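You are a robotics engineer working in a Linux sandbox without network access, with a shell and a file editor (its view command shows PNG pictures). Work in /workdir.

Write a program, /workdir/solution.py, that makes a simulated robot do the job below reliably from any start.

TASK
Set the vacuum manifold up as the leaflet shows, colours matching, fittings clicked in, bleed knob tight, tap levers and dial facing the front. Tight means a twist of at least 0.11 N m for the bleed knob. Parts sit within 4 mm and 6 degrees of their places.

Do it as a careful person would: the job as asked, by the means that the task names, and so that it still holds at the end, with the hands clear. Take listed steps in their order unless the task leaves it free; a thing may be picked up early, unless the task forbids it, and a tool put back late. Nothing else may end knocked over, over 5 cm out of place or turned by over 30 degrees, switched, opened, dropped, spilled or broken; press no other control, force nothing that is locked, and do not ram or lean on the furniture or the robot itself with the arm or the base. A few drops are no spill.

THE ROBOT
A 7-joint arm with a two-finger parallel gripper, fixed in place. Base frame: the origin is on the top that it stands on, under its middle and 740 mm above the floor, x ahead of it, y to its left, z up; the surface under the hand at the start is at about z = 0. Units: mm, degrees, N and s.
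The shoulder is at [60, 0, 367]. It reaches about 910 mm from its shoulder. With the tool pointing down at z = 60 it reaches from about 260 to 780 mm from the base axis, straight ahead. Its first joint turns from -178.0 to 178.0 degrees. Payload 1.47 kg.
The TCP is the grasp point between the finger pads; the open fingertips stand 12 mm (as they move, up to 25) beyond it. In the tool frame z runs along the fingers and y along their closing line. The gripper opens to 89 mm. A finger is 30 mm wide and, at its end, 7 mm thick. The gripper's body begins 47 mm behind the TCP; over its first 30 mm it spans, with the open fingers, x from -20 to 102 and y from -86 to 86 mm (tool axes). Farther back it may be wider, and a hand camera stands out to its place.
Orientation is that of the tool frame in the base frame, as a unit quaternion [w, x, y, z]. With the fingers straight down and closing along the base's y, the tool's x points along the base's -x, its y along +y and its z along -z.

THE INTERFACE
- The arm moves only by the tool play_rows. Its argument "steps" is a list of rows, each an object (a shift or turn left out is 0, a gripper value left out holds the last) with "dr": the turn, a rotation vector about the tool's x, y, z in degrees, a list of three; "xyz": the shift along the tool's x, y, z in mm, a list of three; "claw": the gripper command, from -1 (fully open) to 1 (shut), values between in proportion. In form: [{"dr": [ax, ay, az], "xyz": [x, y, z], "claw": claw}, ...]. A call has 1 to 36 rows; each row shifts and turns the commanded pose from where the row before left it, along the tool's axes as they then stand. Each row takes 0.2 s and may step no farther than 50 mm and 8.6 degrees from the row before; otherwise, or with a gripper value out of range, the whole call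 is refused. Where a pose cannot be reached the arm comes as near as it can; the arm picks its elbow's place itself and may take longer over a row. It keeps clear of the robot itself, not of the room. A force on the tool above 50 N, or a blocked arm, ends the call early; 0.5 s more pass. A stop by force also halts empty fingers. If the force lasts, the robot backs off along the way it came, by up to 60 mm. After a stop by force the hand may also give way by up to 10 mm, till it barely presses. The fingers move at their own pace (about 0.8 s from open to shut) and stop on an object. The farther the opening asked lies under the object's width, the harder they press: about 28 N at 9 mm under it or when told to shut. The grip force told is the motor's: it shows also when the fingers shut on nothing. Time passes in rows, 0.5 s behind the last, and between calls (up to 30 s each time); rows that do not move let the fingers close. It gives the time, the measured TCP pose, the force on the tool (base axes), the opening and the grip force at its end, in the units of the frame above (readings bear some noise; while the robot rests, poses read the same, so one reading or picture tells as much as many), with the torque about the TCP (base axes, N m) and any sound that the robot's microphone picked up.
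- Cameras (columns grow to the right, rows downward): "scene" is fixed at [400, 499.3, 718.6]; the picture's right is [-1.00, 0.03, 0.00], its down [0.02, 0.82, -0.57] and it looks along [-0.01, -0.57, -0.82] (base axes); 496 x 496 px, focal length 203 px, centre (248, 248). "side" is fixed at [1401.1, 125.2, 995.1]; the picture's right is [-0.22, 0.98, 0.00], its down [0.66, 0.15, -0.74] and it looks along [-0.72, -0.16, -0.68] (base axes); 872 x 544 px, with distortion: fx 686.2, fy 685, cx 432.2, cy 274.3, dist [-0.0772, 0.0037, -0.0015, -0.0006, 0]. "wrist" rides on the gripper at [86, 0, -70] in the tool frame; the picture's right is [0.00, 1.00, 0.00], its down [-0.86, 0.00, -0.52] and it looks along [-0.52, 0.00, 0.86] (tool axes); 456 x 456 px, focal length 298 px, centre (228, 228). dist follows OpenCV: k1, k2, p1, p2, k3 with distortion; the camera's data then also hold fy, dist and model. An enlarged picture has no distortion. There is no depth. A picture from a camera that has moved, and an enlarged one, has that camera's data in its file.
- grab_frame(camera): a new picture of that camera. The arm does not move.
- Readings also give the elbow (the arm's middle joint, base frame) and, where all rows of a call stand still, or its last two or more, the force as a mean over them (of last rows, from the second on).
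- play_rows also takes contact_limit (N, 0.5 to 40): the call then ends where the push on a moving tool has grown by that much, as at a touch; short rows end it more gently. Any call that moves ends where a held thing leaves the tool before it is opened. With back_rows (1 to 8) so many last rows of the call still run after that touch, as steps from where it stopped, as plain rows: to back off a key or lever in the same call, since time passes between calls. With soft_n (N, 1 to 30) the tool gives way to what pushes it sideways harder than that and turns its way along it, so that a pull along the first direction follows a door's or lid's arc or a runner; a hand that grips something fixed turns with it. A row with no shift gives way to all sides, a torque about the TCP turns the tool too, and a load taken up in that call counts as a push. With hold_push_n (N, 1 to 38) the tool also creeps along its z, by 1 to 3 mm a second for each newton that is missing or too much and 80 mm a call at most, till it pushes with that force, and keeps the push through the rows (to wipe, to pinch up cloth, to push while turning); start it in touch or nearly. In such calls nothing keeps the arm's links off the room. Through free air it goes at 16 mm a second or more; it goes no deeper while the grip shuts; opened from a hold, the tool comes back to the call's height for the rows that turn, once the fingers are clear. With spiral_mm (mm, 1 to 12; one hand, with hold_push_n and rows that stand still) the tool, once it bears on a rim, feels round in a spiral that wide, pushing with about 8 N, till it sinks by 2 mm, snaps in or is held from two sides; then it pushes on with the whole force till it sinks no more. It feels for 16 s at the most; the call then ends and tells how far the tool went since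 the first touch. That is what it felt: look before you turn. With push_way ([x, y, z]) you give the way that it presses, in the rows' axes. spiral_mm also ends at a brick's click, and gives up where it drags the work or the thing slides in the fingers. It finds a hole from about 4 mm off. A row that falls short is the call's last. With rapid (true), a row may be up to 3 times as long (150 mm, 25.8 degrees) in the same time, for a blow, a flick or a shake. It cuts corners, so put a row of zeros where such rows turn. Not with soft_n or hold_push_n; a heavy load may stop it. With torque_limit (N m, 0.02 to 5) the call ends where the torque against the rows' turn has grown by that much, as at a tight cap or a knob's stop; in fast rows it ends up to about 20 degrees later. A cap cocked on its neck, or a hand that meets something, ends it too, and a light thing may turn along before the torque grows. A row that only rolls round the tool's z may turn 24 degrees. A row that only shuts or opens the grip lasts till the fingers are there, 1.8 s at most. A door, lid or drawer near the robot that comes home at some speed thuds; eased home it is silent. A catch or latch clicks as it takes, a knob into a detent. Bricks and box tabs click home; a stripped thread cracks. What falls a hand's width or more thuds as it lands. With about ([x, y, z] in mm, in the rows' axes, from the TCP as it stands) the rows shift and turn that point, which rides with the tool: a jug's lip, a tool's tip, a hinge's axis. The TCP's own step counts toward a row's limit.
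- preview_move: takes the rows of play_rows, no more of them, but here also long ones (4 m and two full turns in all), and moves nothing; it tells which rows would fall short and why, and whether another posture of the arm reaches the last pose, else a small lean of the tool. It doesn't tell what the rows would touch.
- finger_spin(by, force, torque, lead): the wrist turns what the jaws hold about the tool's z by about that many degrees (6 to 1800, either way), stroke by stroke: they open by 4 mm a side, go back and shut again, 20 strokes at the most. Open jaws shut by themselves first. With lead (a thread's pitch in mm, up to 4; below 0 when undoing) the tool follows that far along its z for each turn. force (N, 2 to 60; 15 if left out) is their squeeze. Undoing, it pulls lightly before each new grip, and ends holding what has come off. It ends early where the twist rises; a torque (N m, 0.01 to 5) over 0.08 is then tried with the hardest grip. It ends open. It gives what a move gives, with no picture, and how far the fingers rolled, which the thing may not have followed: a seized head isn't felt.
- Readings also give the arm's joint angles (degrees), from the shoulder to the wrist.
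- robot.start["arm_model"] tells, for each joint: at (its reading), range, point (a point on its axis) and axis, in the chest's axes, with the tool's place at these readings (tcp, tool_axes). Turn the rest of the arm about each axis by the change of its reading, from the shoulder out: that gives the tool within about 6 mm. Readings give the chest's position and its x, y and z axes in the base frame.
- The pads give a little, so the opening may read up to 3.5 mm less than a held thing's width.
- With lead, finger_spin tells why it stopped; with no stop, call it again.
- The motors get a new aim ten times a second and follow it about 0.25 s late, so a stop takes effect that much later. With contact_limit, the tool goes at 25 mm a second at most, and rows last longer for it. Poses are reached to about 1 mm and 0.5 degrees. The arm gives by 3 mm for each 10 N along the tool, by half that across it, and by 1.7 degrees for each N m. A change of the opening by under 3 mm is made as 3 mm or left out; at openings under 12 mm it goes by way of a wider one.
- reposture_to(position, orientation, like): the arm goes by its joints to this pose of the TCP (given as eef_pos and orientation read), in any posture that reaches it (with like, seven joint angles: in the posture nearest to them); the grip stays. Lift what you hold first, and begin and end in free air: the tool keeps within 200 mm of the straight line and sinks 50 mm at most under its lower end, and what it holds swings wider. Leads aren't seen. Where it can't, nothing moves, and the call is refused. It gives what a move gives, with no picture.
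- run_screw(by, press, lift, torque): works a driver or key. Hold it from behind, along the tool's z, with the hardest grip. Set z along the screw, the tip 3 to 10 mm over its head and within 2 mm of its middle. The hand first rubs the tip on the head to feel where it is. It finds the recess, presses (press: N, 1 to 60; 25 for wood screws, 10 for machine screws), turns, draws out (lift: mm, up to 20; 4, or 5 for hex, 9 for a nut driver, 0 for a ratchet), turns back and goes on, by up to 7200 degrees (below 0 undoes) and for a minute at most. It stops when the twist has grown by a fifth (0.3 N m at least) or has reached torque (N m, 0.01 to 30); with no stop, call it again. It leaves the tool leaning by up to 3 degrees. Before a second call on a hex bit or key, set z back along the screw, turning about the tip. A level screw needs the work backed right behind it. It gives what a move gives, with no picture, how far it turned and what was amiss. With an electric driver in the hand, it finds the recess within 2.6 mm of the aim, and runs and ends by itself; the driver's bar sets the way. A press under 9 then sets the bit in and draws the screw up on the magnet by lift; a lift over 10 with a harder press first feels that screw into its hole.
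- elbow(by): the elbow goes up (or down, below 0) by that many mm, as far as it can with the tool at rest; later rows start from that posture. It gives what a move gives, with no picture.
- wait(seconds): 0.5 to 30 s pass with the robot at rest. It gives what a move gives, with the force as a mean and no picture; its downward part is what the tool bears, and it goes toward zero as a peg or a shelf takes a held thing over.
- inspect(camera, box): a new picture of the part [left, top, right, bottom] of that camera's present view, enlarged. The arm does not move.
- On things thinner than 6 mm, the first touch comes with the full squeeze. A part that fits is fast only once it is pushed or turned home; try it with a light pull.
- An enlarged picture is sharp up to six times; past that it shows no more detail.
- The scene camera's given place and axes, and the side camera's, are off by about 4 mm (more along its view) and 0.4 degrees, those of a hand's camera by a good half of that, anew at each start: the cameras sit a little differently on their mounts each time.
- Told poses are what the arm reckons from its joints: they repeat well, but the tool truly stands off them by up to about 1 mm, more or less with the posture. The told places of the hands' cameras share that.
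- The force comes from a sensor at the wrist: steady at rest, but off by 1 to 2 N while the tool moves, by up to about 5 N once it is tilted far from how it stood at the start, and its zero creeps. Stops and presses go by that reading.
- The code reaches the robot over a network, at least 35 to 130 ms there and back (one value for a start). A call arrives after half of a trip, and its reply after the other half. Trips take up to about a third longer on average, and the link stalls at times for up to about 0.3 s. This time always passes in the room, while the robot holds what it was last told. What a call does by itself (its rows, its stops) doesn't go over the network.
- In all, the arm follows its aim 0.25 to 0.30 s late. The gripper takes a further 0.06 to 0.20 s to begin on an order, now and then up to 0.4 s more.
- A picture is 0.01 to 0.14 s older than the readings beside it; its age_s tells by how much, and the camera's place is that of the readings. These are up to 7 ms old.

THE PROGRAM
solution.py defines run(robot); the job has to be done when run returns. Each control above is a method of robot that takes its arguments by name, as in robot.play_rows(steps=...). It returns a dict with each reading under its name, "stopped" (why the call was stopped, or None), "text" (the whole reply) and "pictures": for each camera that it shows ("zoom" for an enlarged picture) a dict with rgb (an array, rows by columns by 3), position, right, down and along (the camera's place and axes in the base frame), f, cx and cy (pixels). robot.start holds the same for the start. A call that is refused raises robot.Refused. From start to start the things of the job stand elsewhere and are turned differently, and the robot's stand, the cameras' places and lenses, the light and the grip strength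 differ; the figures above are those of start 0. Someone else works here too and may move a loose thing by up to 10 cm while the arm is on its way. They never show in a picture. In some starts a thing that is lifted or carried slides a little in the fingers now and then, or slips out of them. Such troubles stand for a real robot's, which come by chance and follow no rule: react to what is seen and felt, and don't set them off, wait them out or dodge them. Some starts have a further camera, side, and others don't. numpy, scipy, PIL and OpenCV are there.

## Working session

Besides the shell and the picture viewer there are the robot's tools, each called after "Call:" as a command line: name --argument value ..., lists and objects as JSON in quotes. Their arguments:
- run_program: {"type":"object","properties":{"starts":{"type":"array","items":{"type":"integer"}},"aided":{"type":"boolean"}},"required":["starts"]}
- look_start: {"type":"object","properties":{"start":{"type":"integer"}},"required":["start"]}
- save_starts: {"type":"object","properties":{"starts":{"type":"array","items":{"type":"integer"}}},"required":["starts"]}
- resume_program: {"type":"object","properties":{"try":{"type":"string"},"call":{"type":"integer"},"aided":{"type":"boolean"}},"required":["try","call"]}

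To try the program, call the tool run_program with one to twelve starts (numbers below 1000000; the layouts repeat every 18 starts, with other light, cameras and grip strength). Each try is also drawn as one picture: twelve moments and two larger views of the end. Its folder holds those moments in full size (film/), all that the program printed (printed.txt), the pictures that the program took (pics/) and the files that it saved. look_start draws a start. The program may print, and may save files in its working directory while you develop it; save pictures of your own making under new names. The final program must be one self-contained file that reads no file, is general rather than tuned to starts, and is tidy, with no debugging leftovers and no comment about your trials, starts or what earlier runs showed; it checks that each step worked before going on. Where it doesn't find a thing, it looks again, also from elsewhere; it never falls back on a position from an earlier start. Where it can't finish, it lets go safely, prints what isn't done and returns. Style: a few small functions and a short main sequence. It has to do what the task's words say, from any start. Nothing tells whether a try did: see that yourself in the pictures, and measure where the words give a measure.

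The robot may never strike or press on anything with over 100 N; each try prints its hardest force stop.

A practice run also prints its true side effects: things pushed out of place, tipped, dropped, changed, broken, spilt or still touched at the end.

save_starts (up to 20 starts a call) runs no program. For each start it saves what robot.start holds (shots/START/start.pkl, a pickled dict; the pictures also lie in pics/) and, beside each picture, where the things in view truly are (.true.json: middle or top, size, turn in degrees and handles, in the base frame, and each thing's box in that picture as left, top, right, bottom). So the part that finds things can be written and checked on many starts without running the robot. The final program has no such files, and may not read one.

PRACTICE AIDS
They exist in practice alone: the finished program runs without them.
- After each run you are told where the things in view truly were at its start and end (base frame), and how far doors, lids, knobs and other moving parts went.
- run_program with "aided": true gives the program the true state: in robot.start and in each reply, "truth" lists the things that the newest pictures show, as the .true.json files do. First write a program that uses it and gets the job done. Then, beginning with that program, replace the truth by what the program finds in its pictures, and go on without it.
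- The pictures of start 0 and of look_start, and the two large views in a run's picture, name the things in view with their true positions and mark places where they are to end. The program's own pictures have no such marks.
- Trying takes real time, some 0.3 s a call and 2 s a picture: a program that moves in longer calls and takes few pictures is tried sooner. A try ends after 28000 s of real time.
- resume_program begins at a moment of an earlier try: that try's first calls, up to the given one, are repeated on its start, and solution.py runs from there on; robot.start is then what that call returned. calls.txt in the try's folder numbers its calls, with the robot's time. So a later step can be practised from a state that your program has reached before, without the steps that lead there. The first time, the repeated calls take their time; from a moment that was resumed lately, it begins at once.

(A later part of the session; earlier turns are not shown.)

```bash
cd /workdir; cat src/c_vision.py
```

```text
# ---------------------------------------------------------------- pictures

MATCH = 50
BY_FINGER, BY_PLATE = 1, 2


def ramp(value, low, high):
    return np.clip((value - low) / (high - low), 0, 1)


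def chroma(rgb):
    return np.log((rgb[..., [0, 2]] + 6) / (rgb[..., [1]] + 6))


def bench_tint(rgb):
    """The chroma of the pale green bench, against which all other colours are judged."""
    pixels = rgb.reshape(-1, 3).astype(np.float32)
    tints = chroma(pixels[pixels[:, 1] > 90])
    greenness = -tints.sum(1)
    likely = tints[(greenness > 0.14) & (greenness < 0.45) & (np.abs(tints).max(1) < 0.35)]
    return np.median(likely, axis=0) if len(likely) > 0.05 * len(pixels) else None


def levelled(rgb, tint):
    """The picture with its brightness scaled so that the bench is at 170."""
    rgb = rgb.astype(np.float32)
    bench = rgb[..., 1][(np.abs(chroma(rgb) - tint).max(-1) < 0.05) & (rgb[..., 1] > 60)]
    return rgb * (np.clip(170 / np.median(bench), 0.7, 1.6) if bench.size > 0.01 * rgb.size else 1)


def surround(light, scale):
    """The brightness with every dark spot filled in that is under 50 mm long, given the pixels per mm."""
    small = cv2.resize(light, None, fx=0.5 / scale, fy=0.5 / scale, interpolation=cv2.INTER_AREA)
    filled = []
    for angle in range(0, 180, 10):
        end = np.round(12 * turn(Z, angle)[:2, 0]).astype(int)
        line = cv2.line(np.zeros((25, 25), np.uint8), (12 - end).tolist(), (12 + end).tolist(), 1)
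        filled.append(cv2.erode(cv2.dilate(small, line | line[::-1, ::-1]), line | line[::-1, ::-1]))
    return cv2.resize(cv2.erode(np.min(filled, axis=0), np.ones((3, 3))), light.shape[::-1])


def paint_maps(rgb, tint, scale):
    """For each paint, how well each pixel matches it, in whole numbers from 0 to MATCH."""
    smooth = cv2.GaussianBlur(rgb, (0, 0), 0.7)
    a, b = np.moveaxis(chroma(smooth) - np.float32(tint), -1, 0)
    light = smooth.max(-1) / 170
    lit = ramp(light, 0.15, 0.25)
    maps = {"red": ramp(a, 0.35, 0.6) * ramp(b, -0.55, -0.35) * lit,
            "yellow": ramp(-b, 0.12, 0.35) * ramp(a, 0.02, 0.14) * ramp(a + 0.6 * b, 0.45, 0.25) * lit,
            "green": ramp(-a, 0.12, 0.28) * ramp(b, 0.1, 0) * lit,
            "blue": ramp(b, 0.17, 0.3) * lit}
    plain = 1 - np.maximum.reduce(list(maps.values()))
    grey = plain * ramp(a, 0.05, 0.11)
    maps.update(metal=grey * ramp(light, 0.3, 0.45), white=grey * ramp(light, 0.6, 0.9),
                black=plain * ramp(light, 0.66, 0.48), hole=ramp(light, 1.25, 0.5),
                spot=plain * ramp(light / (surround(light, scale) + 0.01), 0.95, 0.8) * ramp(a, 0.02, 0.07),
                dark=np.maximum(grey, plain * ramp(light, 0.4, 0.3)) * np.clip(-5 * np.log(light + 0.1), 0, 5),
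                clear=plain, bench=plain * ramp(a, 0.11, 0.05) * ramp(light, 0.2, 0.3))
    maps.update(sheet=1 - maps["bench"], mirror=np.maximum(maps["metal"], 0.35))
    return {paint: np.uint8(MATCH * match + 0.5) for paint, match in maps.items()}


def lookup(image, pixels):
    pixels = np.float32(pixels)
    return cv2.remap(image, pixels[..., 0], pixels[..., 1], cv2.INTER_LINEAR, borderMode=cv2.BORDER_REPLICATE)


def disc(width):
    return cv2.getStructuringElement(cv2.MORPH_ELLIPSE, (int(width) | 1,) * 2)


def fill(image, outline, value):
    cv2.fillConvexPoly(image, np.int32(np.round(np.clip(outline, -5000, 5000) * 16)), value, shift=4)


class View:
    """A picture of the wrist camera, with the place it was taken from."""

    def __init__(self, rgb, f, centre, tool, lens, opening, tint):
        self.rgb, self.f, self.centre = rgb, f, np.asarray(centre) - 0.5
        self.tool, self.opening, self.size = tool, opening, rgb.shape[:2]
        self.set_lens(lens)
        self.colour_blind = False
        self.paints = paint_maps(rgb, tint, max(0.5, f / self.eye[2]))
        self.hidden = np.zeros(self.size, np.uint8)
        self.hide(CLOUDS["plate"], BY_PLATE)
        for (xs, ys, zs), side in itertools.product(hand_boxes(opening)[:4], (1, -1)):
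            finger = block("any", xs + (-1, 1), side * (ys + (0, 1)), zs + (0, 1))
            self.hide(apply(tool, finger.rings.reshape(-1, 3)), BY_FINGER)

    def hide(self, points, by):
        pixels = self.project(points[(points - self.eye) @ self.pose[:3, 2] > 20])
        if len(pixels) > 2:
            fill(self.hidden, cv2.convexHull(np.float32(pixels)), by)

    def match(self, paint, pixels):
        return np.float32(lookup(self.paints[paint], pixels)) / MATCH

    def set_lens(self, lens):
        self.pose = self.tool @ lens
        self.eye = self.pose[:3, 3]

    def project(self, points):
        local = (points - self.eye) @ self.pose[:3, :3]
        return self.centre + self.f * local[..., :2] / np.maximum(local[..., 2:], 5)

    def rays(self, pixels):
        flat = (np.asarray(pixels, float) - self.centre) / self.f
        return flat @ self.pose[:3, :2].T + self.pose[:3, 2]

    def at_height(self, pixels, z):
        rays = self.rays(pixels)
        return self.eye + rays * (z - self.eye[2]) / np.minimum(rays[..., 2:], -0.05)

    def scale(self, point):
        """Pixels per mm at a point."""
        return self.f / max((point - self.eye) @ self.pose[:3, 2], 5)

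    def shows(self, points, margin=2):
        pixels = self.project(points)
        inside = ((pixels > margin) & (pixels < np.array(self.size[::-1]) - margin - 1)).all(-1)
        u, v = np.where(inside[:, None], pixels, 0).round().astype(int).T
        between_fingers = np.abs((points - self.tool[:3, 3]) @ self.tool[:3, 1]) < self.opening / 2 + 2
        return inside & np.choose(self.hidden[v, u], (True, between_fingers, points[:, 2] > PLATE_TOP))


def draw(thing, view):
    """The thing's solids as seen: (paint, outline in the picture, the same in space), the farthest first."""
    drawn = []
    for solid in SHAPES[thing.kind]:
        if solid.paint != "glass":
            points = apply(thing.pose, solid.rings.reshape(-1, 3))
            pixels = view.project(points)
            hull = cv2.convexHull(np.float32(pixels), returnPoints=False)[:, 0]
            order = (solid.layer, -np.linalg.norm(points.mean(0) - view.eye))
            drawn.append((order, thing.paint(solid.paint), pixels[hull], points[hull]))
    return [item[1:] for item in sorted(drawn, key=lambda item: item[0])]


def silhouettes(things, view):
    mask = np.zeros(view.size, np.uint8)
    for thing in things:
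        for _, outline, _ in draw(thing, view):
            fill(mask, outline, 1)
    return mask


def likeness(thing, view):
    """How well the picture bears out the thing at its pose, from 0 to 1, and what share of the thing it shows."""
    drawn = draw(thing, view)
    shown = view.shows(np.concatenate([points for _, _, points in drawn])).mean()
    if shown < 0.3:
        return 0, 0
    rim = max(2, int(2.5 * view.scale(thing.pose[:3, 3])))
    pixels = np.concatenate([outline for _, outline, _ in drawn])
    low = np.maximum(pixels.min(0).astype(int) - rim - 1, 0)
    high = np.minimum(pixels.max(0).astype(int) + rim + 2, view.size[::-1])
    crop = np.s_[low[1]:high[1], low[0]:high[0]]
    paints = ["", *dict.fromkeys(paint for paint, _, _ in drawn)]
    labels = np.zeros((high - low)[::-1], np.uint8)
    for paint, outline, _ in drawn:
        fill(labels, outline - low, paints.index(paint))
    clear = (view.hidden[crop] == 0) | (np.linalg.norm(thing.middle() - view.tool[:3, 3]) < 45)
    scores, weights = [], []
    for index, paint in enumerate(paints):
        area = (labels == index) & clear
        if paint in ("", "any", "clear", "shiny", "hole") or area.sum() < 12:
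            continue
        match = view.paints[paint][crop] / MATCH
        score = np.minimum(match[area], 1).mean()
        if paint == thing.paint(SIGNS.get(thing.kind, [""])[0]):
            around = (cv2.dilate(np.uint8(area), np.ones((2 * rim + 1,) * 2)) > 0) & ~area & clear
            around &= ~np.isin(paints, ("any", "clear"))[labels]
            score -= 0.7 * match[around].sum() / max(around.sum(), 1)
        scores.append(max(score, 0.05))
        weights.append(area.sum() ** 0.25)
    return (np.exp(np.average(np.log(scores), weights=weights)), shown) if scores else (0, 0)


def ranked(scored):
    return sorted(scored, key=lambda item: -item[0])


def likeness_in(thing, views):
    """The likeness in paints and edges over several pictures, where those that agree count the most."""
    scores, shares = np.reshape([likeness(thing, view) for view in views], (-1, 2)).T.astype(float)
    for index in np.flatnonzero(scores):
        scores[index] = np.sqrt(scores[index] * edge_support(thing, views[index]))
    return np.sqrt(scores ** 2 @ shares / max(shares.sum(), 0.8))


def outline_samples(thing, view):
    """Points on the thing's visible paint borders: in space, in the picture, outward normals, paints within."""
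    drawn = draw(thing, view)
    labels = np.zeros(view.size, np.float32)
    for index, (_, outline, _) in enumerate(drawn):
        fill(labels, outline, index + 1)
    paints = np.array([""] + [paint for paint, _, _ in drawn])
    for index, (paint, outline, points) in enumerate(drawn):
        sides = np.roll(outline, -1, 0) - outline
        lengths = np.linalg.norm(sides, axis=1)
        ends = np.r_[0, np.cumsum(lengths)]
        if paint == "any" or ends[-1] < 10:
            continue
        at = np.arange(1, ends[-1], max(2.5, ends[-1] / 110))
        side = np.searchsorted(ends, at) - 1
        share = ((at - ends[side]) / lengths[side])[:, None]
        spots = points[side] * (1 - share) + np.roll(points, -1, 0)[side] * share
        pixels = view.project(spots)
        normals = unit(sides[side][:, ::-1] * (1, -1))
        normals *= np.sign(((pixels - outline.mean(0)) * normals).sum(1))[:, None]
        within, beyond = (labels[tuple(np.clip(pixels + k * normals, 0, np.array(view.size[::-1]) - 1)
                                       .round().astype(int).T[::-1])].astype(int) for k in (-2, 2))
        keep = (within == index + 1) & (paints[beyond] != paint) & (beyond <= index) & view.shows(spots, 4)
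        keep &= (paint != "clear") | (beyond > 0)
        if keep.any():
            yield spots[keep], pixels[keep], normals[keep], paint


def find_edges(thing, view, reach):
    """Points of the thing, and for each the plane through the camera in which its edge is seen, with a weight."""
    if not view.shows(thing.cloud()[::20]).any():
        return np.zeros((0, 7))
    scale = view.scale(thing.middle())
    steps = np.arange(-int(reach * scale) - 7, int(reach * scale) + 7.1, 0.5)
    found = [np.zeros((0, 7))]
    for spots, pixels, normals, paint in outline_samples(thing, view):
        line = pixels[:, None] + steps[:, None] * normals[:, None]
        drop = (np.full(line.shape[:2], 0.3) if paint == "shiny" else
                -gaussian_filter1d(view.match(paint, line), 4, axis=1, order=1) * 10)
        colours = lookup(view.rgb, line)
        if view.colour_blind:
            drop, colours = np.maximum(drop, 0.35), 26 * np.sqrt(colours)
        slope = np.linalg.norm(gaussian_filter1d(colours, 1.6, axis=1, order=1), axis=2)
        nearness = np.exp(-0.5 * (steps / (reach * scale + 1.5)) ** 2)
        peaks = (slope >= np.roll(slope, 1, 1)) & (slope >= np.roll(slope, -1, 1))
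        merit = peaks * np.maximum(drop, 0) * np.sqrt(slope) * nearness
        rows, best = np.arange(len(line)), merit[:, 1:-1].argmax(1) + 1
        before, top, after = (slope[rows, best + k] for k in (-1, 0, 1))
        offset = steps[best] + 0.25 * np.clip((after - before) / (2 * top - before - after + 1e-6), -1, 1)
        edge = pixels + offset[:, None] * normals
        planes = unit(np.cross(view.rays(edge), view.rays(edge + normals[:, ::-1] * (1, -1))))
        weight = ramp(drop[rows, best], 0.1, 0.5) * ramp(top, 1, 4) * (np.abs(offset) < reach * scale + 2.5)
        found.append(np.c_[spots, planes, weight])
    return np.concatenate(found)


def edge_support(thing, view, tolerance=0.7):
    """The share of the thing's outlines that has an edge of the picture on it."""
    edges = find_edges(thing, view, 0.8)
    gaps = ((edges[:, :3] - view.eye) * edges[:, 3:6]).sum(1) / (tolerance + 0.7 / view.scale(thing.middle()))
    return np.minimum(2 * edges[:, 6], 1) @ np.exp(-0.5 * gaps ** 2) / (len(edges) + 1)


ON_BENCH = (10, 10, 0.05, 0.02, 0.02, 15)


def fit(thing, views, leeway=ON_BENCH, axes=np.eye(3), reaches=(5, 3, 1.5, 0.8), lens=None, lens_leeway=(1,) * 6):
    """The thing, moved till its edges match the pictures; leeway is how far it may be off along and about axes.

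    With a lens (the camera's pose on the hand), that is fitted too, turning about the fingertips, and changed in place.
    """
    pivot, start = frame(axes, thing.middle()), thing.pose
    first_lens, tips = None if lens is None else lens.copy(), apply(inv(CAMERA), (0, 0, 5))
    leeway = np.r_[leeway, lens_leeway]
    change = np.zeros(12)
    for reach in reaches:
        rows = []
        for view in views:
            edges = find_edges(thing, view, reach)
            spots, planes, weight = edges[:, :3], edges[:, 3:6], edges[:, 6]
            noise = 0.05 + 0.4 / view.scale(thing.middle())
            slopes = [np.c_[planes @ at[:3, :3], np.radians(np.cross(spots - at[:3, 3], planes) @ at[:3, :3])]
                      for at in (pivot, view.pose @ shift(tips))]
            rows.append(np.c_[slopes[0], -slopes[1] * (lens is not None), ((spots - view.eye) * planes).sum(1),
                              np.full(len(edges), noise), weight * min(1, 60 / (weight.sum() + 1))])
        rows = np.concatenate(rows)
        slopes, (gaps, noise, weight) = rows[:, :12], rows[:, 12:].T
        step = np.zeros(12)
        for spread in (reach, reach / 2, reach / 4, reach / 8):
            trust = weight / noise ** 2 / (1 + ((gaps + slopes @ step) / (noise + spread / 2)) ** 2) ** 2
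            step = -np.linalg.solve((slopes.T * trust) @ slopes + np.diag(leeway ** -2.0),
                                    (slopes.T * trust) @ gaps + change / leeway ** 2)
        change += step
        thing = thing.at(pivot @ twist(change[:6]) @ inv(pivot) @ start)
        if lens is not None:
            lens[:] = first_lens @ about(tips, twist(change[6:]))
            for view in views:
                view.set_lens(lens)
    return thing


def fit_in_hand(thing, view):
    """The held thing as the picture shows it: where it was taken, unless it has clearly slid or turned on the pads."""
    view.colour_blind = True
    pads, options = view.tool @ shift(0, 0, 13), []
    firm = fit(thing, [view], (0.1, 0.05, 0.1, 0.05, 0.05, 0.05), pads[:3, :3], (1.5, 0.8))
    for angle, aside in itertools.product(range(-18, 19, 6), (-4, 0, 4)):
        slid = thing.at(shift(aside * view.pose[:3, 1]) @ pads @ turn(Y, angle) @ inv(pads) @ thing.pose)
        slid = fit(slid, [view], (1, 0.05, 1, 0.3, 2, 0.5), pads[:3, :3], (3, 1.5, 0.8))
        change = untwist(inv(pads) @ slid.pose @ inv(thing.pose) @ pads) / (5, 5, 5, 10, 10, 10)
        options.append((edge_support(slid, view, 0.25) - 0.02 * change @ change, slid))
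    merit, slid = ranked(options)[0]
    return slid if merit > 1.1 * edge_support(firm, view, 0.25) + 0.02 else thing


def patches(thing, view, known):
    """Middle and long direction, in the picture, of each patch that could be the thing's telltale one."""
    paint, _, (least, most), _ = SIGNS[thing.kind]
    mask = np.uint8((view.paints[thing.paint(paint)] > MATCH / 2) & (known == 0) & (view.hidden == 0))
    scale = view.f / view.eye[2]
    if paint == "spot":
        mask = np.uint8(cv2.blur(np.float32(mask), (int(22 * scale) + 1,) * 2) > 0.3)
    elif paint == "white":
        mask = cv2.morphologyEx(cv2.medianBlur(mask, 5), cv2.MORPH_OPEN, disc(4 * scale))
    elif thing.kind == "tap":
        mask = cv2.morphologyEx(mask, cv2.MORPH_CLOSE, disc(10 * scale))
    for contour in cv2.findContours(mask, cv2.RETR_EXTERNAL, cv2.CHAIN_APPROX_NONE)[0]:
        if len(contour) > 11:
            flat = np.float32(view.at_height(contour[:, 0], 20)[:, :2])
            moments = cv2.moments(cv2.convexHull(flat))
            if least < moments["m00"] < most:
                middle = np.array([moments["m10"] / moments["m00"], moments["m01"] / moments["m00"], 20])
                yield view.project(middle), heading((moments["mu20"] - moments["mu02"], 2 * moments["mu11"])) / 2


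def guesses(thing, view, known):
    """Poses in which the thing would account for a patch in the picture."""
    _, sign, _, rests = SIGNS[thing.kind]
    for pixel, direction in patches(thing, view, known):
        for rest in rests:
            upright = abs(rest[2, 2]) > 0.99
            if thing.kind in ("vial", "knob", "carrier") and upright:
                count = 1
            elif thing.kind in ("lid", "gauge", "knob") or (thing.kind == "tap" and upright):
                count = 60 if thing.kind == "lid" else 18
            else:
                count = 2
            spot = view.at_height(pixel, apply(rest, sign)[2])
            turned = [turn(Z, direction + k * 360 / count) @ rest for k in range(count)]
            slides = range(-48, 49, 12) if thing.kind == "carrier" else [0]
            yield [shift(spot - apply(pose, sign)) @ pose @ shift(x, 0, 0) for pose in turned for x in slides]


def resting_fit(thing, views, reaches=(5, 3, 1.5, 0.8)):
    """Fits a thing that rests somewhere; one that lies on its side may also have rolled, or be propped up."""
    if abs(thing.pose[2, 2]) > 0.99:
        return fit(thing, views, reaches=reaches)
    axes = turn(Z, heading(thing.pose[:3, 2]))[:3, :3]
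    roll = 15 if thing.kind == "tap" else 0.02
    if len(views) > 1:
        propped = fit(thing, views, (10, 10, 3, roll, 6, 15), axes, reaches)
        if abs(propped.pose[2, 2] - thing.pose[2, 2]) > 0.07:
            thing = thing.at(raised(propped.pose, -propped.cloud()[:, 2].min() - 0.5))
    return fit(thing, views, (10, 10, 0.05, roll, 0.05, 15), axes, reaches)


def alike(thing, other):
    change = untwist(inv(thing.pose) @ other.pose)
    return np.abs(change / (4, 4, 4, 15, 15, 360 if thing.kind in ROUND else 15)).max() < 1


def sightings(thing, views, others, allowed=lambda thing: True):
    """The likeliest poses of the thing in the pictures, apart from the other things, as (likeness, thing)."""
    found = []
    for view in views:
        for poses in guesses(thing, view, silhouettes(others, view)):
            options = [thing.at(pose) for pose in poses]
            if allowed(options[0]):
                judges = views if len(views) < 3 else [view]
                for _, option in ranked((sum(likeness(o, v)[0] for v in judges), o) for o in options)[:2]:
                    option = resting_fit(option, judges, (5, 2.5))
                    found.append((likeness_in(option, judges), option))
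    distinct = []
    for score, option in ranked(found):
        if score > 0.3 and not any(alike(option, other) for other in distinct):
            distinct.append(option)
    fitted = [resting_fit(option, views) for option in distinct[:10] + [thing] * (thing.pose is not None)]
    return ranked((likeness_in(option, views), option) for option in fitted)
```

```bash
cd /workdir; cat src/d_arm.py src/e_room.py
```

```text
# ---------------------------------------------------------------- the arm

class Arm:
    """The robot's controls in terms of poses, its latest readings, and its kinematics."""

    def __init__(self, robot):
        self.robot = robot
        model = robot.start["arm_model"]
        chest = frame(np.transpose(robot.start["chest axes"]), robot.start["chest position"])
        self.limits, self.rest = np.array(model["range"]), np.array(model["at"])
        self.points, self.axes = apply(chest, model["point"]), unit(model["axis"]) @ chest[:3, :3].T
        self.rest_tool = chest @ frame(np.transpose(model["tool_axes"]), model["tcp"])
        self.shoulder = self.points[1]
        self.heard, self.bias, self.pushed = set(), np.zeros(3), 0
        self.note(robot.start)

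    def note(self, reply):
        self.pose = frame(Rotation.from_quat(np.roll(reply["orientation"], -1)).as_matrix(), reply["eef_pos"] + self.bias)
        self.joints, self.width = np.array(reply["joint angles"]), reply["grip_width"]
        self.force, self.moment = np.array(reply["contact_force"]), np.array(reply["moment"])
        self.stopped, self.text = reply["stopped"], reply["text"]
        self.heard.update(re.findall(r"\w+", " ".join(re.findall(r"heard: (.*)", self.text))))

    def align(self, tool):
        """Brings the readings into line with the tool's place as the camera's data give it."""
        self.bias += (tool - self.pose)[:3, 3]
        self.pose = frame(self.pose[:3, :3], tool[:3, 3])

    def clicked(self):
        return bool(self.heard & {"snap", "click"})

    def call(self, control, **arguments):
        try:
            self.note(getattr(self.robot, control)(**arguments))
        except self.robot.Refused as refusal:
            raise Setback(f"{control} was refused: {refusal}") from None

    def reckon(self, joints):
        """The tool's pose, and a point on each joint's axis and its direction, at these joint angles."""
        turns = Rotation.from_rotvec(self.axes * (joints - self.rest)[:, None], degrees=True).as_matrix()
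        motion, points, axes = np.eye(4), [], []
        for point, axis, turned in zip(self.points, self.axes, turns):
            points.append(apply(motion, point))
            axes.append(motion[:3, :3] @ axis)
            motion = motion @ frame(turned, point - turned @ point)
        return motion @ self.rest_tool, np.array(points), np.array(axes)

    def posture(self, pose, near=None):
        """Joint angles, elbow up, that reach the pose with some travel to spare; None if there are none."""
        out = apply(pose, (0, 0, -245)) - self.shoulder
        if np.linalg.norm(out) > 730:
            return None
        if near is None:
            level = swing(pose[:3, 2], -Z) @ pose
            near = (heading(out), 20, 0, 90, 0, 70, wrap(heading(out) - heading(level[:3, 0])))
        joints = np.array(near, float)
        for count in range(40):
            tool, points, axes = self.reckon(joints)
            miss = np.r_[pose[:3, 3] - tool[:3, 3], 4 * untwist(pose @ inv(tool))[3:]]
            slopes = np.c_[np.radians(np.cross(axes, tool[:3, 3] - points)), 4 * axes].T
            pull = -joints * (0, 0, 0.5, 0, 0.1, 0, 0) * max(0, 1 - count / 20)
            step = pull + slopes.T @ np.linalg.solve(slopes @ slopes.T + 1e-3 * np.eye(6), miss - slopes @ pull)
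            joints += step / max(1, np.abs(step).max() / 20)
            if np.abs(step).max() < 0.3 and np.abs(miss).max() < 0.5:
                spare = (10, 10, 10, 2, 10, 10, 10)
                within = (joints > self.limits[:, 0] + spare) & (joints < self.limits[:, 1] - spare)
                return joints if within.all() and joints[3] > 20 else None
        return None

    def rows(self, goal, pace):
        change = untwist(inv(self.pose) @ goal)
        count = int(max(np.linalg.norm(change[:3]) / pace, np.linalg.norm(change[3:]) / 8)) + 1
        return [{"xyz": (change[:3] @ twist(change * i / count)[:3, :3] / count).tolist(),
                 "dr": (change[3:] / count).tolist()} for i in range(count)]

    def play(self, rows, **options):
        """Plays any number of rows. Tells whether they ran without a stop."""
        for first in range(0, len(rows), 36):
            self.call("play_rows", steps=rows[first:first + 36], **options)
            if self.stopped:
                return False
        return True

    def slide(self, goal, pace=30, **options):
        """Goes straight to a pose, by so many mm a row. Tells whether it got there."""
        return self.play(self.rows(goal, pace), **options) and np.linalg.norm((self.pose - goal)[:3, 3]) < 12

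    def move(self, goal, pace=30, **options):
        if not self.slide(goal, pace, **options):
            raise Setback(f"the hand was held up ({self.stopped or 'out of reach'})")

    def sweep(self, joints):
        """Goes evenly in all joints to a posture; where the robot finds no way of its own, by straight steps."""
        for between in np.linspace(self.joints, joints, int(np.abs(joints - self.joints).max() / 50) + 2)[1:]:
            pose = self.reckon(between)[0]
            try:
                self.call("reposture_to", position=pose[:3, 3].tolist(), like=between.tolist(),
                          orientation=np.roll(Rotation.from_matrix(pose[:3, :3]).as_quat(), 1).tolist())
            except Setback:
                for step in np.linspace(self.joints, between, 6)[1:]:
                    self.move(self.reckon(step)[0])
            if self.stopped:
                raise Setback(f"the arm was held up ({self.stopped})")

    def open_to(self, width):
        self.call("play_rows", steps=[{"claw": float(np.clip((44.6 - width) / 45, -1, 1))}])

    def nudge(self, *steps):
        """Shifts the tool by these steps along the base's axes."""
        return self.play([{"xyz": (step @ self.pose[:3, :3]).tolist()} for step in steps])

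    def downward(self):
        """The way to aim for a push straight down: under load the arm gives outward."""
        return -Z - 0.5 * unit((self.pose[:3, 3] - self.shoulder) * (1, 1, 0))

    def press(self, force, depth=12, aside=(0, 0, 0)):
        """Presses down till a click, a force or a depth, and eases off again. Returns how far the tool sank.

        Each step steers the tool back to its line, or to so much beside that.
        """
        start, rest, sent, gone = self.pose, self.force, np.zeros(3), np.zeros(3)
        for _ in range(24):
            load = self.force - rest
            self.pushed = load[2]
            if self.clicked() or load[2] > force or -gone[2] > depth:
                break
            step = 2.2 * self.downward() + np.clip(aside - gone + 0.6 * load, -2, 2) * (1, 1, 0)
            if not self.nudge(step):
                return -gone[2]
            sent, gone = sent + step, (self.pose - start)[:3, 3]
            note_press(self, rest, sent, gone)
        self.nudge(*[(gone - sent) / 4] * 4)
        note_press(self, rest, None, (self.pose - start)[:3, 3])
        return -gone[2]

    def rub(self):
        """Circles twice under a growing light push, so that a part slips off an edge. Returns how far the tool sank."""
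        start = self.pose
        path = np.array([k / 6 * self.downward() + 1.7 * (0 < k < 18) * turn(Z, 45 * k)[:3, 0] for k in range(19)])
        if self.nudge(*np.diff(path, axis=0)):
            note_press(self, 0, path[-1], (self.pose - start)[:3, 3])
            self.nudge(*[((self.pose - start)[:3, 3] - path[-1]) / 2] * 2)
        return (start - self.pose)[2, 3]

# ---------------------------------------------------------------- keeping clear

CORNERS = np.array(list(itertools.product((0, 1), repeat=3)))


def hand_floor(pose, opening):
    """The height of the hand's lowest point."""
    corners = hand_boxes(opening)[:, np.arange(3), CORNERS].reshape(-1, 3)
    return pose[2, 3] + (corners[:, [0, 2]] @ pose[2, [0, 2]] - np.abs(corners[:, 1] * pose[2, 1])).min()


def hand_gap(pose, opening, points, most=6):
    """The least distance between the hand and the points, up to most; below 0 where they are inside it."""
    local = np.float32(pose[:3, :3].T) @ (points.T - np.float32(pose[:3, 3:]))
    local[1] = np.abs(local[1])
    for boxes in np.split(hand_boxes(opening), (2, 5, 7, 9)):
        low, high = np.float32(boxes[:, :, :1].min(0) - most), np.float32(boxes[:, :, 1:].max(0) + most)
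        near = local[:, ((local > low) & (local < high)).all(0)]
        if near.size:
            beyond = np.maximum(boxes[:, :, :1] - near, near - boxes[:, :, 1:])
            most = min(most, (np.linalg.norm(np.maximum(beyond, 0), axis=1) + np.minimum(beyond.max(1), 0)).min())
        if most < 0:
            break
    return most


def overlap(thing, other):
    """Whether one of two things has its middle within the other's bounds."""
    for a, b in ((thing, other), (other, thing)):
        middle = apply(inv(b.pose), a.middle())
        if ((middle > CLOUDS[b.kind].min(0) - 2) & (middle < CLOUDS[b.kind].max(0) + 2)).all():
            return True
    return False


class Clutter:
    """A map of whatever else stands on the bench: low where it is grey like the racks, else up to a vial's height."""

    LEVELS = {RACK_TOP: (4, 11, RACK_TOP), 35: (28, 35), 55: (45, 60)}

    def __init__(self, origin):
        self.cells = apply(origin, np.stack(np.meshgrid(np.arange(-440, 560, 2), np.arange(-380, 280, 2), 0), -1)[:, :, 0])
        self.taken = {level: np.zeros(self.cells.shape[:2], bool) for level in self.LEVELS}

    def update(self, views, known):
        masks = [cv2.dilate(silhouettes(known, view), disc(6 * view.f / view.eye[2])) for view in views]
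        for level, taken in self.taken.items():
            seen, strange, free = np.zeros((3, *taken.shape), bool)
            for view, mask in zip(views, masks):
                pixels = view.project(self.cells + level * Z)
                shown = view.shows(self.cells.reshape(-1, 3) + level * Z).reshape(taken.shape)
                lower = ("bench", "metal", "black") if level > RACK_TOP else ("bench",)
                clear = sum(view.match(paint, pixels) for paint in lower) > 0.5
                seen |= shown
                free |= shown & clear
                strange |= shown & (lookup(mask, pixels) == 0)
            taken[seen] = cv2.morphologyEx(np.uint8(strange & ~free), cv2.MORPH_OPEN, np.ones((3, 3)))[seen]

    def points(self):
        return [self.cells[taken] + z * Z for level, taken in self.taken.items() for z in self.LEVELS[level]]


class Room:
    """The obstacles around the hand, as points."""

    def __init__(self, arm, things, clutter=(), tried=()):
        self.arm, self.tried = arm, tried
        self.points = np.concatenate([thing.cloud() for thing in things] + list(clutter))
        self.barred = np.r_[self.points, CLOUDS["keep-out"]]
        self.tree = cKDTree(self.points)
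        self.nearby, self.costs = {}, {}

    def around(self, pose):
        cell = tuple(np.round(apply(pose, (0, 0, -120)) / 40))
        if cell not in self.nearby:
            near = np.linalg.norm(self.barred - 40 * np.array(cell), axis=1) < 240
            self.nearby[cell] = np.asfortranarray(self.barred[near], np.float32)
        return self.nearby[cell]

    def gap(self, pose, opening, most=6):
        return hand_gap(pose, opening, self.around(pose), most)

    def distance(self, points, most):
        return min(self.tree.query(points, distance_upper_bound=most)[0].min(), most)

    def arm_fits(self, joints):
        _, points, _ = self.arm.reckon(joints)
        links = np.r_[np.linspace(points[1], points[3], 5)[2:], np.linspace(points[3], points[4], 7), points[6:]]
        return self.distance(links, 80) >= 80 and links[:, 2].min() > 80

    def posture(self, pose, near=None):
        joints = self.arm.posture(pose, near)
        return joints if joints is not None and self.arm_fits(joints) else None

    def passes(self, joints, opening, load):
        """Whether the arm, with the load's points in its hand, is well clear of everything on the bench."""
        pose = self.arm.reckon(joints)[0]
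        carried = apply(pose, load)
        return (min(hand_floor(pose, opening), carried[:, 2].min()) > 84 and self.gap(pose, opening, 12) >= 12
                and self.distance(carried, 12) >= 12 and self.arm_fits(joints))

    def way_out(self, opening, load):
        """The nearest pose, level with the hand, from which its load can be lifted past the robot's plate."""
        plate = SHAPES["keep-out"][0].rings[0, :, :2]
        for distance, angle in itertools.product(range(0, 130, 10), range(0, 360, 30)):
            way = [shift(k * turn(Z, angle)[:3, 0]) @ self.arm.pose for k in range(0, distance + 1, 5)]
            footprint = apply(way[-1], load)[:, :2]
            if not ((footprint > plate.min(0)) & (footprint < plate.max(0))).all(1).any():
                poses = way[1:] + [raised(way[-1], height) for height in range(10, 100, 10)]
                if not distance or all(self.gap(pose, opening) > 0.5 and self.distance(apply(pose, load), 3) >= 3
                                       and self.posture(pose, self.arm.joints) is not None for pose in poses):
                    return way[-1]
        raise Setback("there is no way out from under the robot's plate")

    def route(self, goal, opening, load, near):
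        """The lowest way up, across and down to a pose: the pose to rise to, and the posture to go down from."""
        last = self.arm.posture(goal, near)
        for height in (100, 130, 160, 200, 250, 300, 360, 420) if last is not None else ():
            up, over = (raised(pose, max(0, height - pose[2, 3])) for pose in (self.arm.pose, goal))
            first, last_over = self.arm.posture(up, self.arm.joints), self.arm.posture(over, last)
            if last_over is not None and (first is not None or height <= self.arm.pose[2, 3]):
                first = self.arm.joints if first is None or height <= self.arm.pose[2, 3] else first
                way = np.linspace(first, last_over, int(np.abs(last_over - first).max() / 3) + 2)
                if all(self.passes(joints, opening, load) for joints in way):
                    return up, last_over
        raise Setback("there is no clear way to go")
```

```bash
cd /workdir; cat src/f_station.py src/g_plan.py
```

```text
# ---------------------------------------------------------------- the station as seen

FRAME = 456
SURE = 0.5


class Station:
    """The arm, its camera, what is known of the things, and the part that the hand holds."""

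    def __init__(self, robot):
        self.arm = Arm(robot)
        self.lens, self.tint = CAMERA.copy(), None
        self.focal = robot.start["pictures"]["wrist"]["f"]
        self.manifold, self.leaflet = Thing("manifold"), Thing("leaflet")
        self.parts = [Thing("carrier"), *(Thing("vial", c) for c in COLOURS), Thing("lid"), Thing("knob"),
                      Thing("nipple"), Thing("gauge"), *(Thing(k, c) for k in ("tap", "cartridge") for c in COLOURS)]
        self.things = [Thing("stand", pose=np.eye(4)), self.manifold, self.leaflet, *self.parts, Thing("plate", pose=np.eye(4))]
        self.held = self.grasp = self.taken_from = self.clutter = None
        self.tried, self.dice = [], np.random.default_rng(0)

    def part(self, kind, colour=""):
        return next(part for part in self.parts if part.kind == kind and part.colour in ("", colour))

    def known(self, *without):
        return [thing for thing in self.things if thing.pose is not None and thing not in (*without, self.held)]

    def room(self, *without):
        return Room(self.arm, self.known(*without))

    def cluttered_room(self, *without):
        return Room(self.arm, self.known(*without), self.clutter.points(), self.tried)

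    def check_hold(self):
        """Makes sure that the held part is still between the fingers, and notes where that is."""
        if abs(self.arm.width - self.grasp.width + 1) > 3.5:
            part, self.held = self.held, None
            part.pose = shift(self.arm.pose[:3, 3] * (1, 1, 0) - part.middle() * (1, 1, 0) - part.cloud()[:, 2].min() * Z) @ part.pose
            raise Setback(f"the fingers are {self.arm.width} mm apart and do not hold the {part}")
        self.held.pose = self.arm.pose @ inv(self.grasp.tool)

    def load(self, sways=(0,)):
        """The held part's points in the tool frame, with these turns on the pads."""
        points = apply(inv(self.grasp.tool), CLOUDS[self.held.kind][::5]) if self.held else np.zeros((1, 3))
        return np.concatenate([apply(about((0, 0, 13), turn(Y, angle)), points) for angle in sways])

    def travel(self, goal, above=0):
        """Takes the hand to a pose, or to so much above it, over everything and then straight down."""
        near, goal = self.arm.posture(goal), raised(goal, above)
        up, over = self.room().route(goal, self.arm.width, self.load((0, 12, -12)), near)
        if up[2, 3] > self.arm.pose[2, 3] + 1:
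            self.arm.move(up)
        self.arm.sweep(over)
        if self.arm.pose[2, 3] > goal[2, 3] + 3:
            self.arm.move(goal)

    def photograph(self, *boxes):
        """One view from an enlarged picture of a box, or from those of the four quarters of the frame."""
        self.arm.call("wait", seconds=0.5)
        shots = [self.arm.robot.inspect(camera="wrist", box=[int(b) for b in box])["pictures"]["zoom"] for box in boxes]
        if self.tint is None:
            self.tint = bench_tint(shots[0]["rgb"])
        tint = np.array((-0.12, -0.15)) if self.tint is None else self.tint
        tiles = [levelled(shot["rgb"], tint) for shot in shots]
        rgb = tiles[0] if len(tiles) == 1 else np.vstack([np.hstack(tiles[:2]), np.hstack(tiles[2:])])
        shot = shots[0]
        tool = frame(np.transpose([shot["right"], shot["down"], shot["along"]]), shot["position"]) @ inv(CAMERA)
        self.arm.align(tool)
        return View(rgb, shot["f"], (shot["cx"], shot["cy"]), tool, self.lens, self.arm.width, tint)

    def wide_view(self):
        half = FRAME // 2
        return self.photograph(*[(x, y, x + half, y + half) for y in (0, half) for x in (0, half)])

    def close_view(self, points, margin=10):
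        """A view enlarged so that it just shows these points and so many mm around them."""
        local = apply(inv(self.arm.pose @ self.lens), np.reshape(points, (-1, 3)))
        pixels = np.clip(FRAME / 2 + self.focal * local[:, :2] / np.maximum(local[:, 2:], 20), 0, FRAME)
        size = int(np.clip(np.ptp(pixels, axis=0).max() + 2 * margin * self.focal / local[:, 2].mean(), 76, FRAME))
        corner = np.clip((pixels.min(0) + pixels.max(0) - size) / 2, 0, FRAME - size).astype(int)
        return self.photograph((*corner, *(corner + size)))

    def aim_camera(self, point, distance, slant=0, toward=0, yaws=range(0, 360, 30)):
        """Points the camera at a point, from above or slanted toward a heading, by the shortest move."""
        room, options = self.room(), []
        for yaw in yaws:
            camera = (shift(point) @ turn(turn(Z, toward)[:3, 1], slant) @ turn(Z, yaw) @ turn(X, 180)
                      @ shift(0, 0, -distance) @ turn(X, -8))
            pose = camera @ inv(self.lens)
            joints = room.posture(pose)
            if joints is not None and room.passes(joints, self.arm.width, self.load()):
                options.append((np.abs(joints - self.arm.joints) @ (1, 1, 1, 1, 1, 1, 0.4) + abs(joints[4]), pose))
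        for _, pose in sorted(options, key=lambda option: option[0]):
            with suppress(Setback):
                self.travel(pose)
                return True
        return False

    def find_manifold(self):
        self.arm.open_to(FULLY_OPEN)
        start = heading(self.arm.pose[:3, 3] - self.arm.shoulder)
        for offset, radius in itertools.product((0, 45, -45, 90, -90), (480, 600)):
            spot = self.arm.shoulder * (1, 1, 0) + radius * turn(Z, start + offset)[:3, 0]
            if self.aim_camera(spot, 600, yaws=[start + offset - 90]):
                for score, found in sightings(self.manifold, [self.wide_view()], []):
                    if score > SURE:
                        self.manifold.pose = found.pose
                        self.leaflet.pose = found.pose @ shift(0, 135, 0)
                        return
        raise Setback("the manifold is nowhere to be seen")

    def calibrate(self):
        """Fits the camera's place on the hand to the fingers, and its aim to the manifold as seen from several sides."""
        view = self.wide_view()
        view.hidden[:] = 0
        fit(Thing("fingers", pose=view.tool), [view], (0.01,) * 6, reaches=(6, 4, 2, 1, 0.6, 0.6),
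            lens=self.lens, lens_leeway=(2, 2, 4, 0.01, 0.01, 0.3))
        bar = apply(self.manifold.pose, (0, BAR_Y, BAR_TOP))
        front = heading(-self.manifold.pose[:3, 1])
        out = heading(bar - self.arm.shoulder) - 90
        views = []
        for yaw, distance, slant in ((0, 420, 0), (-130, 230, 10), (-60, 330, 15), (50, 230, 10), (130, 330, 15)):
            if self.aim_camera(bar, distance, slant, front, [out + yaw]):
                views.append(self.close_view(apply(self.manifold.pose, [(-130, -86, 0), (130, -86, 0)]), 25))
        lens = self.lens.copy()
        found = fit(self.manifold, views, reaches=(8, 5, 3, 2, 1.5, 1, 1), lens=lens,
                    lens_leeway=(0.02, 0.02, 0.05, 0.1, 0.1, 0.03))
        if len(views) < 3 or likeness_in(found, views) < SURE:
            raise Setback("the manifold is not where it seemed to be")
        self.manifold.pose, self.lens = found.pose, lens

    def belongs(self, thing):
        """Whether a thing lies at this station; the bench goes on to others with parts of their own."""
        x, y, _ = apply(inv(self.manifold.pose), thing.middle())
        return (-460 if thing.kind in LARGE else -340) < x < 580 and -420 < y < 340

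    def identify(self, parts, views):
        """Looks for these parts in the pictures, giving each patch to the likeliest; returns those found."""
        placed = []
        for group in ([p for p in parts if p.kind in (*LARGE, "cartridge")], parts):
            others = [thing for thing in self.known() if thing not in parts or thing in placed]
            rivals = [thing for thing in others if thing in self.parts and thing.kind not in LARGE]
            for score, found, part in ranked((*sighting, part) for part in group if part not in placed
                                             for sighting in sightings(part, views, others, self.belongs)):
                if score > SURE and part not in placed and not any(overlap(found, other) for other in placed + rivals):
                    part.pose = found.pose
                    placed.append(part)
                    note_score(part, score)
        return placed

    def survey(self):
        """Looks the station over from above."""
        spots = ((-250, -40), (-30, -170), (190, -170), (370, -40), (200, 60), (-20, 60))
        return [self.wide_view() for x, y in spots if self.aim_camera(apply(self.manifold.pose, (x, y, 0)), 430)]

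    def look_over(self, point, radius, headings=(0, 180, 270, 90, 315, 225, 45, 135), slant=17):
        """Two slanted views of a spot, from sides where nothing stands in the way."""
        room, views, used = self.room(), [], []
        for toward in np.add(headings, heading(self.manifold.pose[:3, 0])):
            sight = point + np.outer(np.arange(80, 200, 5), turn(turn(Z, toward)[:3, 1], slant)[:3, 2])
            if (len(views) < 2 and all(abs(wrap(toward - other)) > 80 for other in used)
                    and room.distance(sight, 12) >= 12 and self.aim_camera(point, 160 + radius, slant, toward)):
                views.append(self.close_view(point, radius))
                used.append(toward)
        if not views and self.aim_camera(point, 200 + radius):
            views.append(self.close_view(point, radius))
        return views

    def examine(self, part):
        """Finds just how a loose part lies, near where it is thought to be; returns the views of it, if it is there."""
        for _ in range(3 if part.pose is not None else 0):
            before = part.middle()
            views = self.look_over(before, 160 if part.kind in LARGE else 105)
            if not self.identify([part], views):
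                break
            if np.linalg.norm(part.middle() - before) < 25:
                self.clutter.update(views, self.known())
                return views
        return []

    def search(self, part):
        """Looks for a part all over the station, starting where it was last; returns the views of it.

        The viewpoints differ each time, since a vial does not show its label from straight above.
        """
        spots = list(apply(self.manifold.pose, [(*self.dice.uniform(-70, 70, 2) + (x, y), 0)
                                                for x in range(-280, 500, 180) for y in (-200, 50)]))
        if part.pose is not None:
            last = part.middle()
            spots = [last + 60 * turn(Z, self.dice.uniform(0, 360))[:3, 0]] + sorted(spots, key=lambda spot: np.linalg.norm(spot - last))
        for spot in spots:
            part.pose = None
            if self.aim_camera(spot, 420 if part.kind in LARGE else 340) and self.identify([part], [self.wide_view()]):
                if views := self.examine(part):
                    return views
        part.pose = None
        raise Setback(f"the {part} is nowhere to be seen")

    def take_stock(self):
        """Finds the manifold, the leaflet, the parts and whatever else is in the way."""
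        self.find_manifold()
        self.calibrate()
        views = self.survey()
        self.leaflet.pose = fit(self.leaflet, views, (40, 30, 0.05, 0.02, 0.02, 5),
                                reaches=(70, 50, 30, 20, 10, 5, 2)).pose
        self.identify(self.parts, views)
        self.clutter = Clutter(self.manifold.pose)
        self.clutter.update(views, self.known())
        note_stock(self, views)
        for part in self.parts:
            if part.pose is None:
                with suppress(Setback):
                    self.search(part)
        return True

# ---------------------------------------------------------------- choosing grasps

# Where a part may be held: a cost, the spot between the pads, the width there, and the closing line (None: any).
HOLDS = {
    "carrier": [(0, (0, 0, 64), 16, None)],
    "lid": [*((abs(x) / 25, (x, 0, 28.5), 58, Y) for x in (0, 25, -25, 45, -45, 60, -60)),
            *((6, (x, 0, 40), 13.5, X) for x in (36, -36))],
    "vial": [(0, (0, 0, 52), 18.6, None), (0.5, (0, 0, 36), 18.6, None), (2, (0, 0, 30), 61, Z)],
    "knob": [(0, (0, 0, 23), 27.6, None)],
    "nipple": [(0, (0, 0, 22), 16, None), (0, (0, 0, 39.5), 9, None), (0.5, (0, 0, 42), 9, None), (2, (0, 0, 23), 47, Z)],
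    "gauge": [(0, (0, 0, 42), 40, X), *((1, (0, 0, 40), 40, turn(Y, angle)[:3, 0]) for angle in (30, -30)),
              (2, (0, 0, 30), 61, Z), (0, (0, 0, 44), 22, Y)],
    "tap": [(-1, (0, -4.7, 16), 22, Y), (0, (0, -4.7, 20), 22, Y), (2, (0, 0, 29), 12.6, None), (2, (0, -8, 17), 14.6, X),
            (2, (0, 0, 17.3), 35.5, Z), (2.5, (0, 0, 32), 12.6, None), (4, (0, -18.3, 16), 14.6, X)],
    "cartridge": [*((cost, (0, 0, z), 17.4, None) for cost, z in ((0, 50), (0, 38), (1, 58), (1.5, 24))),
                  (2, (0, 0, 36.5), 74, Z), (4, (0, 0, 71), 22, None)],
}
TILTS = (0, 8, 15, 30, 38, 45, 52, 60)
# How a part may be put down on the bench.
ASIDE = {"carrier": standing(0), "lid": standing(0), "vial": standing(0), "knob": [lying(3.1, lean=54), lying(13.4)],
         "nipple": [lying(8)], "gauge": [lying(11, -90)], "cartridge": [lying(8.8)],
         "tap": [lying(6.3, spin) for spin in (0, 90, 180)]}
RISES = (0, 8, 18, 35, 60)
# How far each finger may stand off a part that it goes past, with a cost.
TAKING, SWIVELLING, LEAVING = ((0, 7), (0.5, 4), (1.5, 2.5)), ((0, 22), (0.3, 16), (0.8, 11), (1.5, 7)), ((0, 5), (0.3, 3))
NO_WAY = (np.inf, None, None)


@dataclass
class Grasp:
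    """The tool's pose on a part, the width held, and the openings to take and to leave it with.

    The fingers swivel the part by an angle about a spot as they shut; first is the tool's pose before any slip.
    """
    tool: np.ndarray
    width: float
    wide: float = 0
    leave: float = 0
    swivel: np.ndarray = None
    first: np.ndarray = None

    def settled(self, thing):
        """The pose that the fingers give a thing as they shut on it."""
        return thing.pose if self.swivel is None else thing.pose @ self.swivel


def slant(pose):
    return angle_between(pose[:3, 2], -Z)


def closing_lines(line, up):
    """The directions in which the fingers may close for a hold, on a thing that rests with this side up."""
    if line is None and abs(up[2]) > 0.98:
        lines = [turn(Z, angle)[:3, 0] for angle in range(0, 180, 15)]
    elif line is None:
        lines = [apply(turn(Z, lean), unit(np.cross(Z, up))) for lean in (0, 10, -10, 18, -18)]
    else:
        lines = [apply(turn(up, skew), line) for skew in ((0, 8, -8) if line is Z else (0,)) if abs(line @ up) < 0.3]
    return lines + [-y for y in lines]


def grasps(thing, holds=None):
    """The ways to hold a thing as it rests now, with a cost for holding it by the pads' edge or with a slanted hand."""
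    up = thing.pose[2, :3]
    for cost, spot, width, line in holds or HOLDS[thing.kind]:
        for y, tilt in itertools.product(closing_lines(line, up), {*TILTS, *(-tilt for tilt in TILTS)}):
            z = turn(y, tilt)[:3, :3] @ unit(y * (y @ up) - up)
            asides = (0, 6, 10, 12) if abs(tilt) > 20 else (0,) if up[2] > 0.98 else (0, 4, -4, 10, -10)
            for aside in np.copysign(1, tilt) * np.array(asides):
                tips = frame(np.c_[np.cross(y, z), y, z], spot) @ shift(aside, 0, -fingertip(width))
                deepest = (min(hand_floor(thing.pose @ tips, width + more) for more in (0, 6)) - 1.3) / -(z @ up)
                for depth in {min(11, deepest), min(6, deepest)}:
                    tool = tips @ shift(0, 0, depth)
                    if depth > 2.5 and hand_gap(tool, width, CLOUDS[thing.kind], 1) > -0.5:
                        yield (cost + (tilt / 45) ** 2 + 3 * abs(y @ up) + (11 - depth) / 6 + abs(aside) / 20,
                               Grasp(tool, width))


def swivelling_grasps(room, thing):
    """The ways to meet a round thing on its side askew, for where the hand has no room or reach to meet it square."""
    for hold in HOLDS[thing.kind][:2] if thing.kind in ROUND and abs(thing.pose[2, 2]) < 0.3 else ():
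        square = list(grasps(thing, [hold]))
        for angle in (20, -20, 35, -35, 50, -50):
            swivel = about(hold[1], turn(thing.pose[2, :3], angle))
            more = 2 + abs(angle) / 20 + 3 * (room.distance(thing.at(thing.pose @ swivel).cloud(), 2.5) < 2.5)
            yield from ((cost + more, replace(grasp, swivel=swivel)) for cost, grasp in square)


def clearance(room, thing, grasp, spares):
    """The cost of going down onto a thing or up from it, and the opening that goes past everything best."""
    pose, options = grasp.settled(thing) @ grasp.tool, [NO_WAY[:2]]
    shut = room.gap(pose, grasp.width) * (hand_floor(pose, grasp.width) > 0.8)
    for cost, spare in spares:
        opening = min(grasp.width + 2 * spare, FULLY_OPEN)
        gap = shut * (hand_floor(pose, opening) > 0.8)
        for between in np.arange(grasp.width + 15, opening, 15) if gap > 0.5 else ():
            gap = min(gap, room.gap(pose, between))
        for rise in RISES:
            if gap > 0.5:
                gap = min(gap, room.gap(raised(pose, rise), opening))
                gap *= hand_gap(inv(thing.pose) @ raised(pose, rise), opening, CLOUDS[thing.kind], 1) > 0.5
        if gap > 0.5:
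            options.append((cost + 3 / gap - 0.5, opening))
        if gap == shut:
            break
    return min(options)


def access(room, thing, grasp, spares):
    """The cost of having the hand on a thing, for want of room or of reach, and the opening to come or go with."""
    pose = grasp.settled(thing) @ grasp.tool
    key = spares, grasp.width, np.int32(np.round(pose * (20, 20, 20, 1))).tobytes()
    if key not in room.costs:
        cost, opening = clearance(room, thing, grasp, spares)
        joints = room.posture(pose) if opening else None
        if joints is None or any(room.posture(raised(pose, rise), joints) is None for rise in (112, 55)):
            room.costs[key] = NO_WAY[:2]
        else:
            failures = sum(np.abs(untwist(inv(pose) @ failed)).max() < 20 for failed in room.tried)
            strain = np.array([joints[4] / 120, min(joints[5] - 30, 0) / 40, joints[6] / 400])
            room.costs[key] = cost + 3 * failures + strain @ strain, opening
    return room.costs[key]


def slant_costs(places, grasp):
    """The places' own costs, plus one for the slant at which the hand would stand there."""
    tools = np.array([pose for _, pose in places]) @ grasp.tool
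    slants = np.degrees(np.arccos(np.clip(-tools[:, 2, 2], -1, 1)))
    possible = (slants < 64) & (np.abs(tools[:, 2, 1]) < 0.35)
    return np.where(possible, [cost for cost, _ in places] + (slants / 45) ** 2, np.inf)


def best_place(room, thing, grasp, places, most=12):
    """The cheapest of the places (cost, pose) to leave a held thing at: its cost, the opening there, and its pose."""
    costs, best, grasp = slant_costs(places, grasp), NO_WAY, replace(grasp, swivel=None)
    for k in np.argsort(costs):
        if costs[k] + 0.25 < min(most, best[0]):
            cost, opening = access(room, thing.at(places[k][1]), grasp, LEAVING)
            if costs[k] + cost < min(most, best[0]):
                best = costs[k] + cost, opening, places[k][1]
    return best


def plan_transfer(room, thing, choice, places, most=12):
    """The cheapest way to take a thing to one of the places with one of the grasps: its cost, the grasp and the place."""
    best = NO_WAY
    for least, cost, grasp in sorted(((cost + slant_costs(places, grasp).min(), cost, grasp)
                                      for cost, grasp in choice), key=lambda option: option[0]):
        if least + 0.25 < min(most, best[0]):
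            taking, wide = access(room, thing, grasp, TAKING if grasp.swivel is None else SWIVELLING)
            leaving, leave, place = best_place(room, thing, grasp, places, min(most, best[0]) - cost - taking)
            if leave:
                best = cost + taking + leaving, replace(grasp, wide=wide, leave=leave), place
    return best


def free_spots(room, manifold, size):
    """Places on the bench, apart from each other, with the most room around them and in the easiest reach."""
    spots = apply(manifold.pose, [(x, y, 0) for x in range(-300, 440, 15) for y in range(-280, 110, 15)])
    space = cKDTree(room.points[room.points[:, 2] < 120, :2]).query(spots[:, :2])[0] - size
    merit = np.minimum(space, 70) - np.abs(np.linalg.norm(spots[:, :2] - room.arm.shoulder[:2], axis=1) - 470) / 5
    merit[space < 0] = -np.inf
    while np.isfinite(merit.max()):
        spot = spots[merit.argmax()]
        merit[np.linalg.norm(spots - spot, axis=1) < 70] = -np.inf
        yield spot


def squared(thing):
    """The thing as the fingers will set it when they shut: a tap on its side rolls till its lever is upright or level."""
    up = thing.pose[2, :3]
    if thing.kind != "tap" or abs(up[2]) > 0.9:
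        return thing
    return thing.at(thing.pose @ turn(Z, (heading(up) + 45) % 90 - 45))


def stops(room, manifold, thing, places):
    """The poses on the bench from which a thing could be taken to one of the places, each with the cost of that."""
    spots = list(itertools.islice(free_spots(room, manifold, 30), 4))
    for rest in ASIDE[thing.kind]:
        onward = sorted(((cost + best_place(room, thing, grasp, places)[0], grasp)
                         for cost, grasp in grasps(thing.at(rest)) if cost < 4 - 3.8 * rest[2, 2]),
                        key=lambda option: option[0])
        for spot, yaw in itertools.product(spots, range(0, 360, 30)):
            moved, least = thing.at(turn(Z, yaw) @ rest), 12
            moved.pose = shift((spot - moved.middle()) * (1, 1, 0)) @ moved.pose
            for cost, grasp in onward if room.distance(moved.cloud(), 12) >= 12 else ():
                if cost + 0.5 < least:
                    least = min(least, cost + access(room, moved, grasp, TAKING)[0])
            if least < 12:
                yield least, moved.pose


def plan_detour(room, manifold, thing, places, most):
    """The cheapest way to put a thing down somewhere from where it can then be taken to one of the places."""
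    options, choice = list(stops(room, manifold, thing, places)), [*grasps(thing), *swivelling_grasps(room, thing)]
    return plan_transfer(room, thing, choice, options, most) if options else NO_WAY
```

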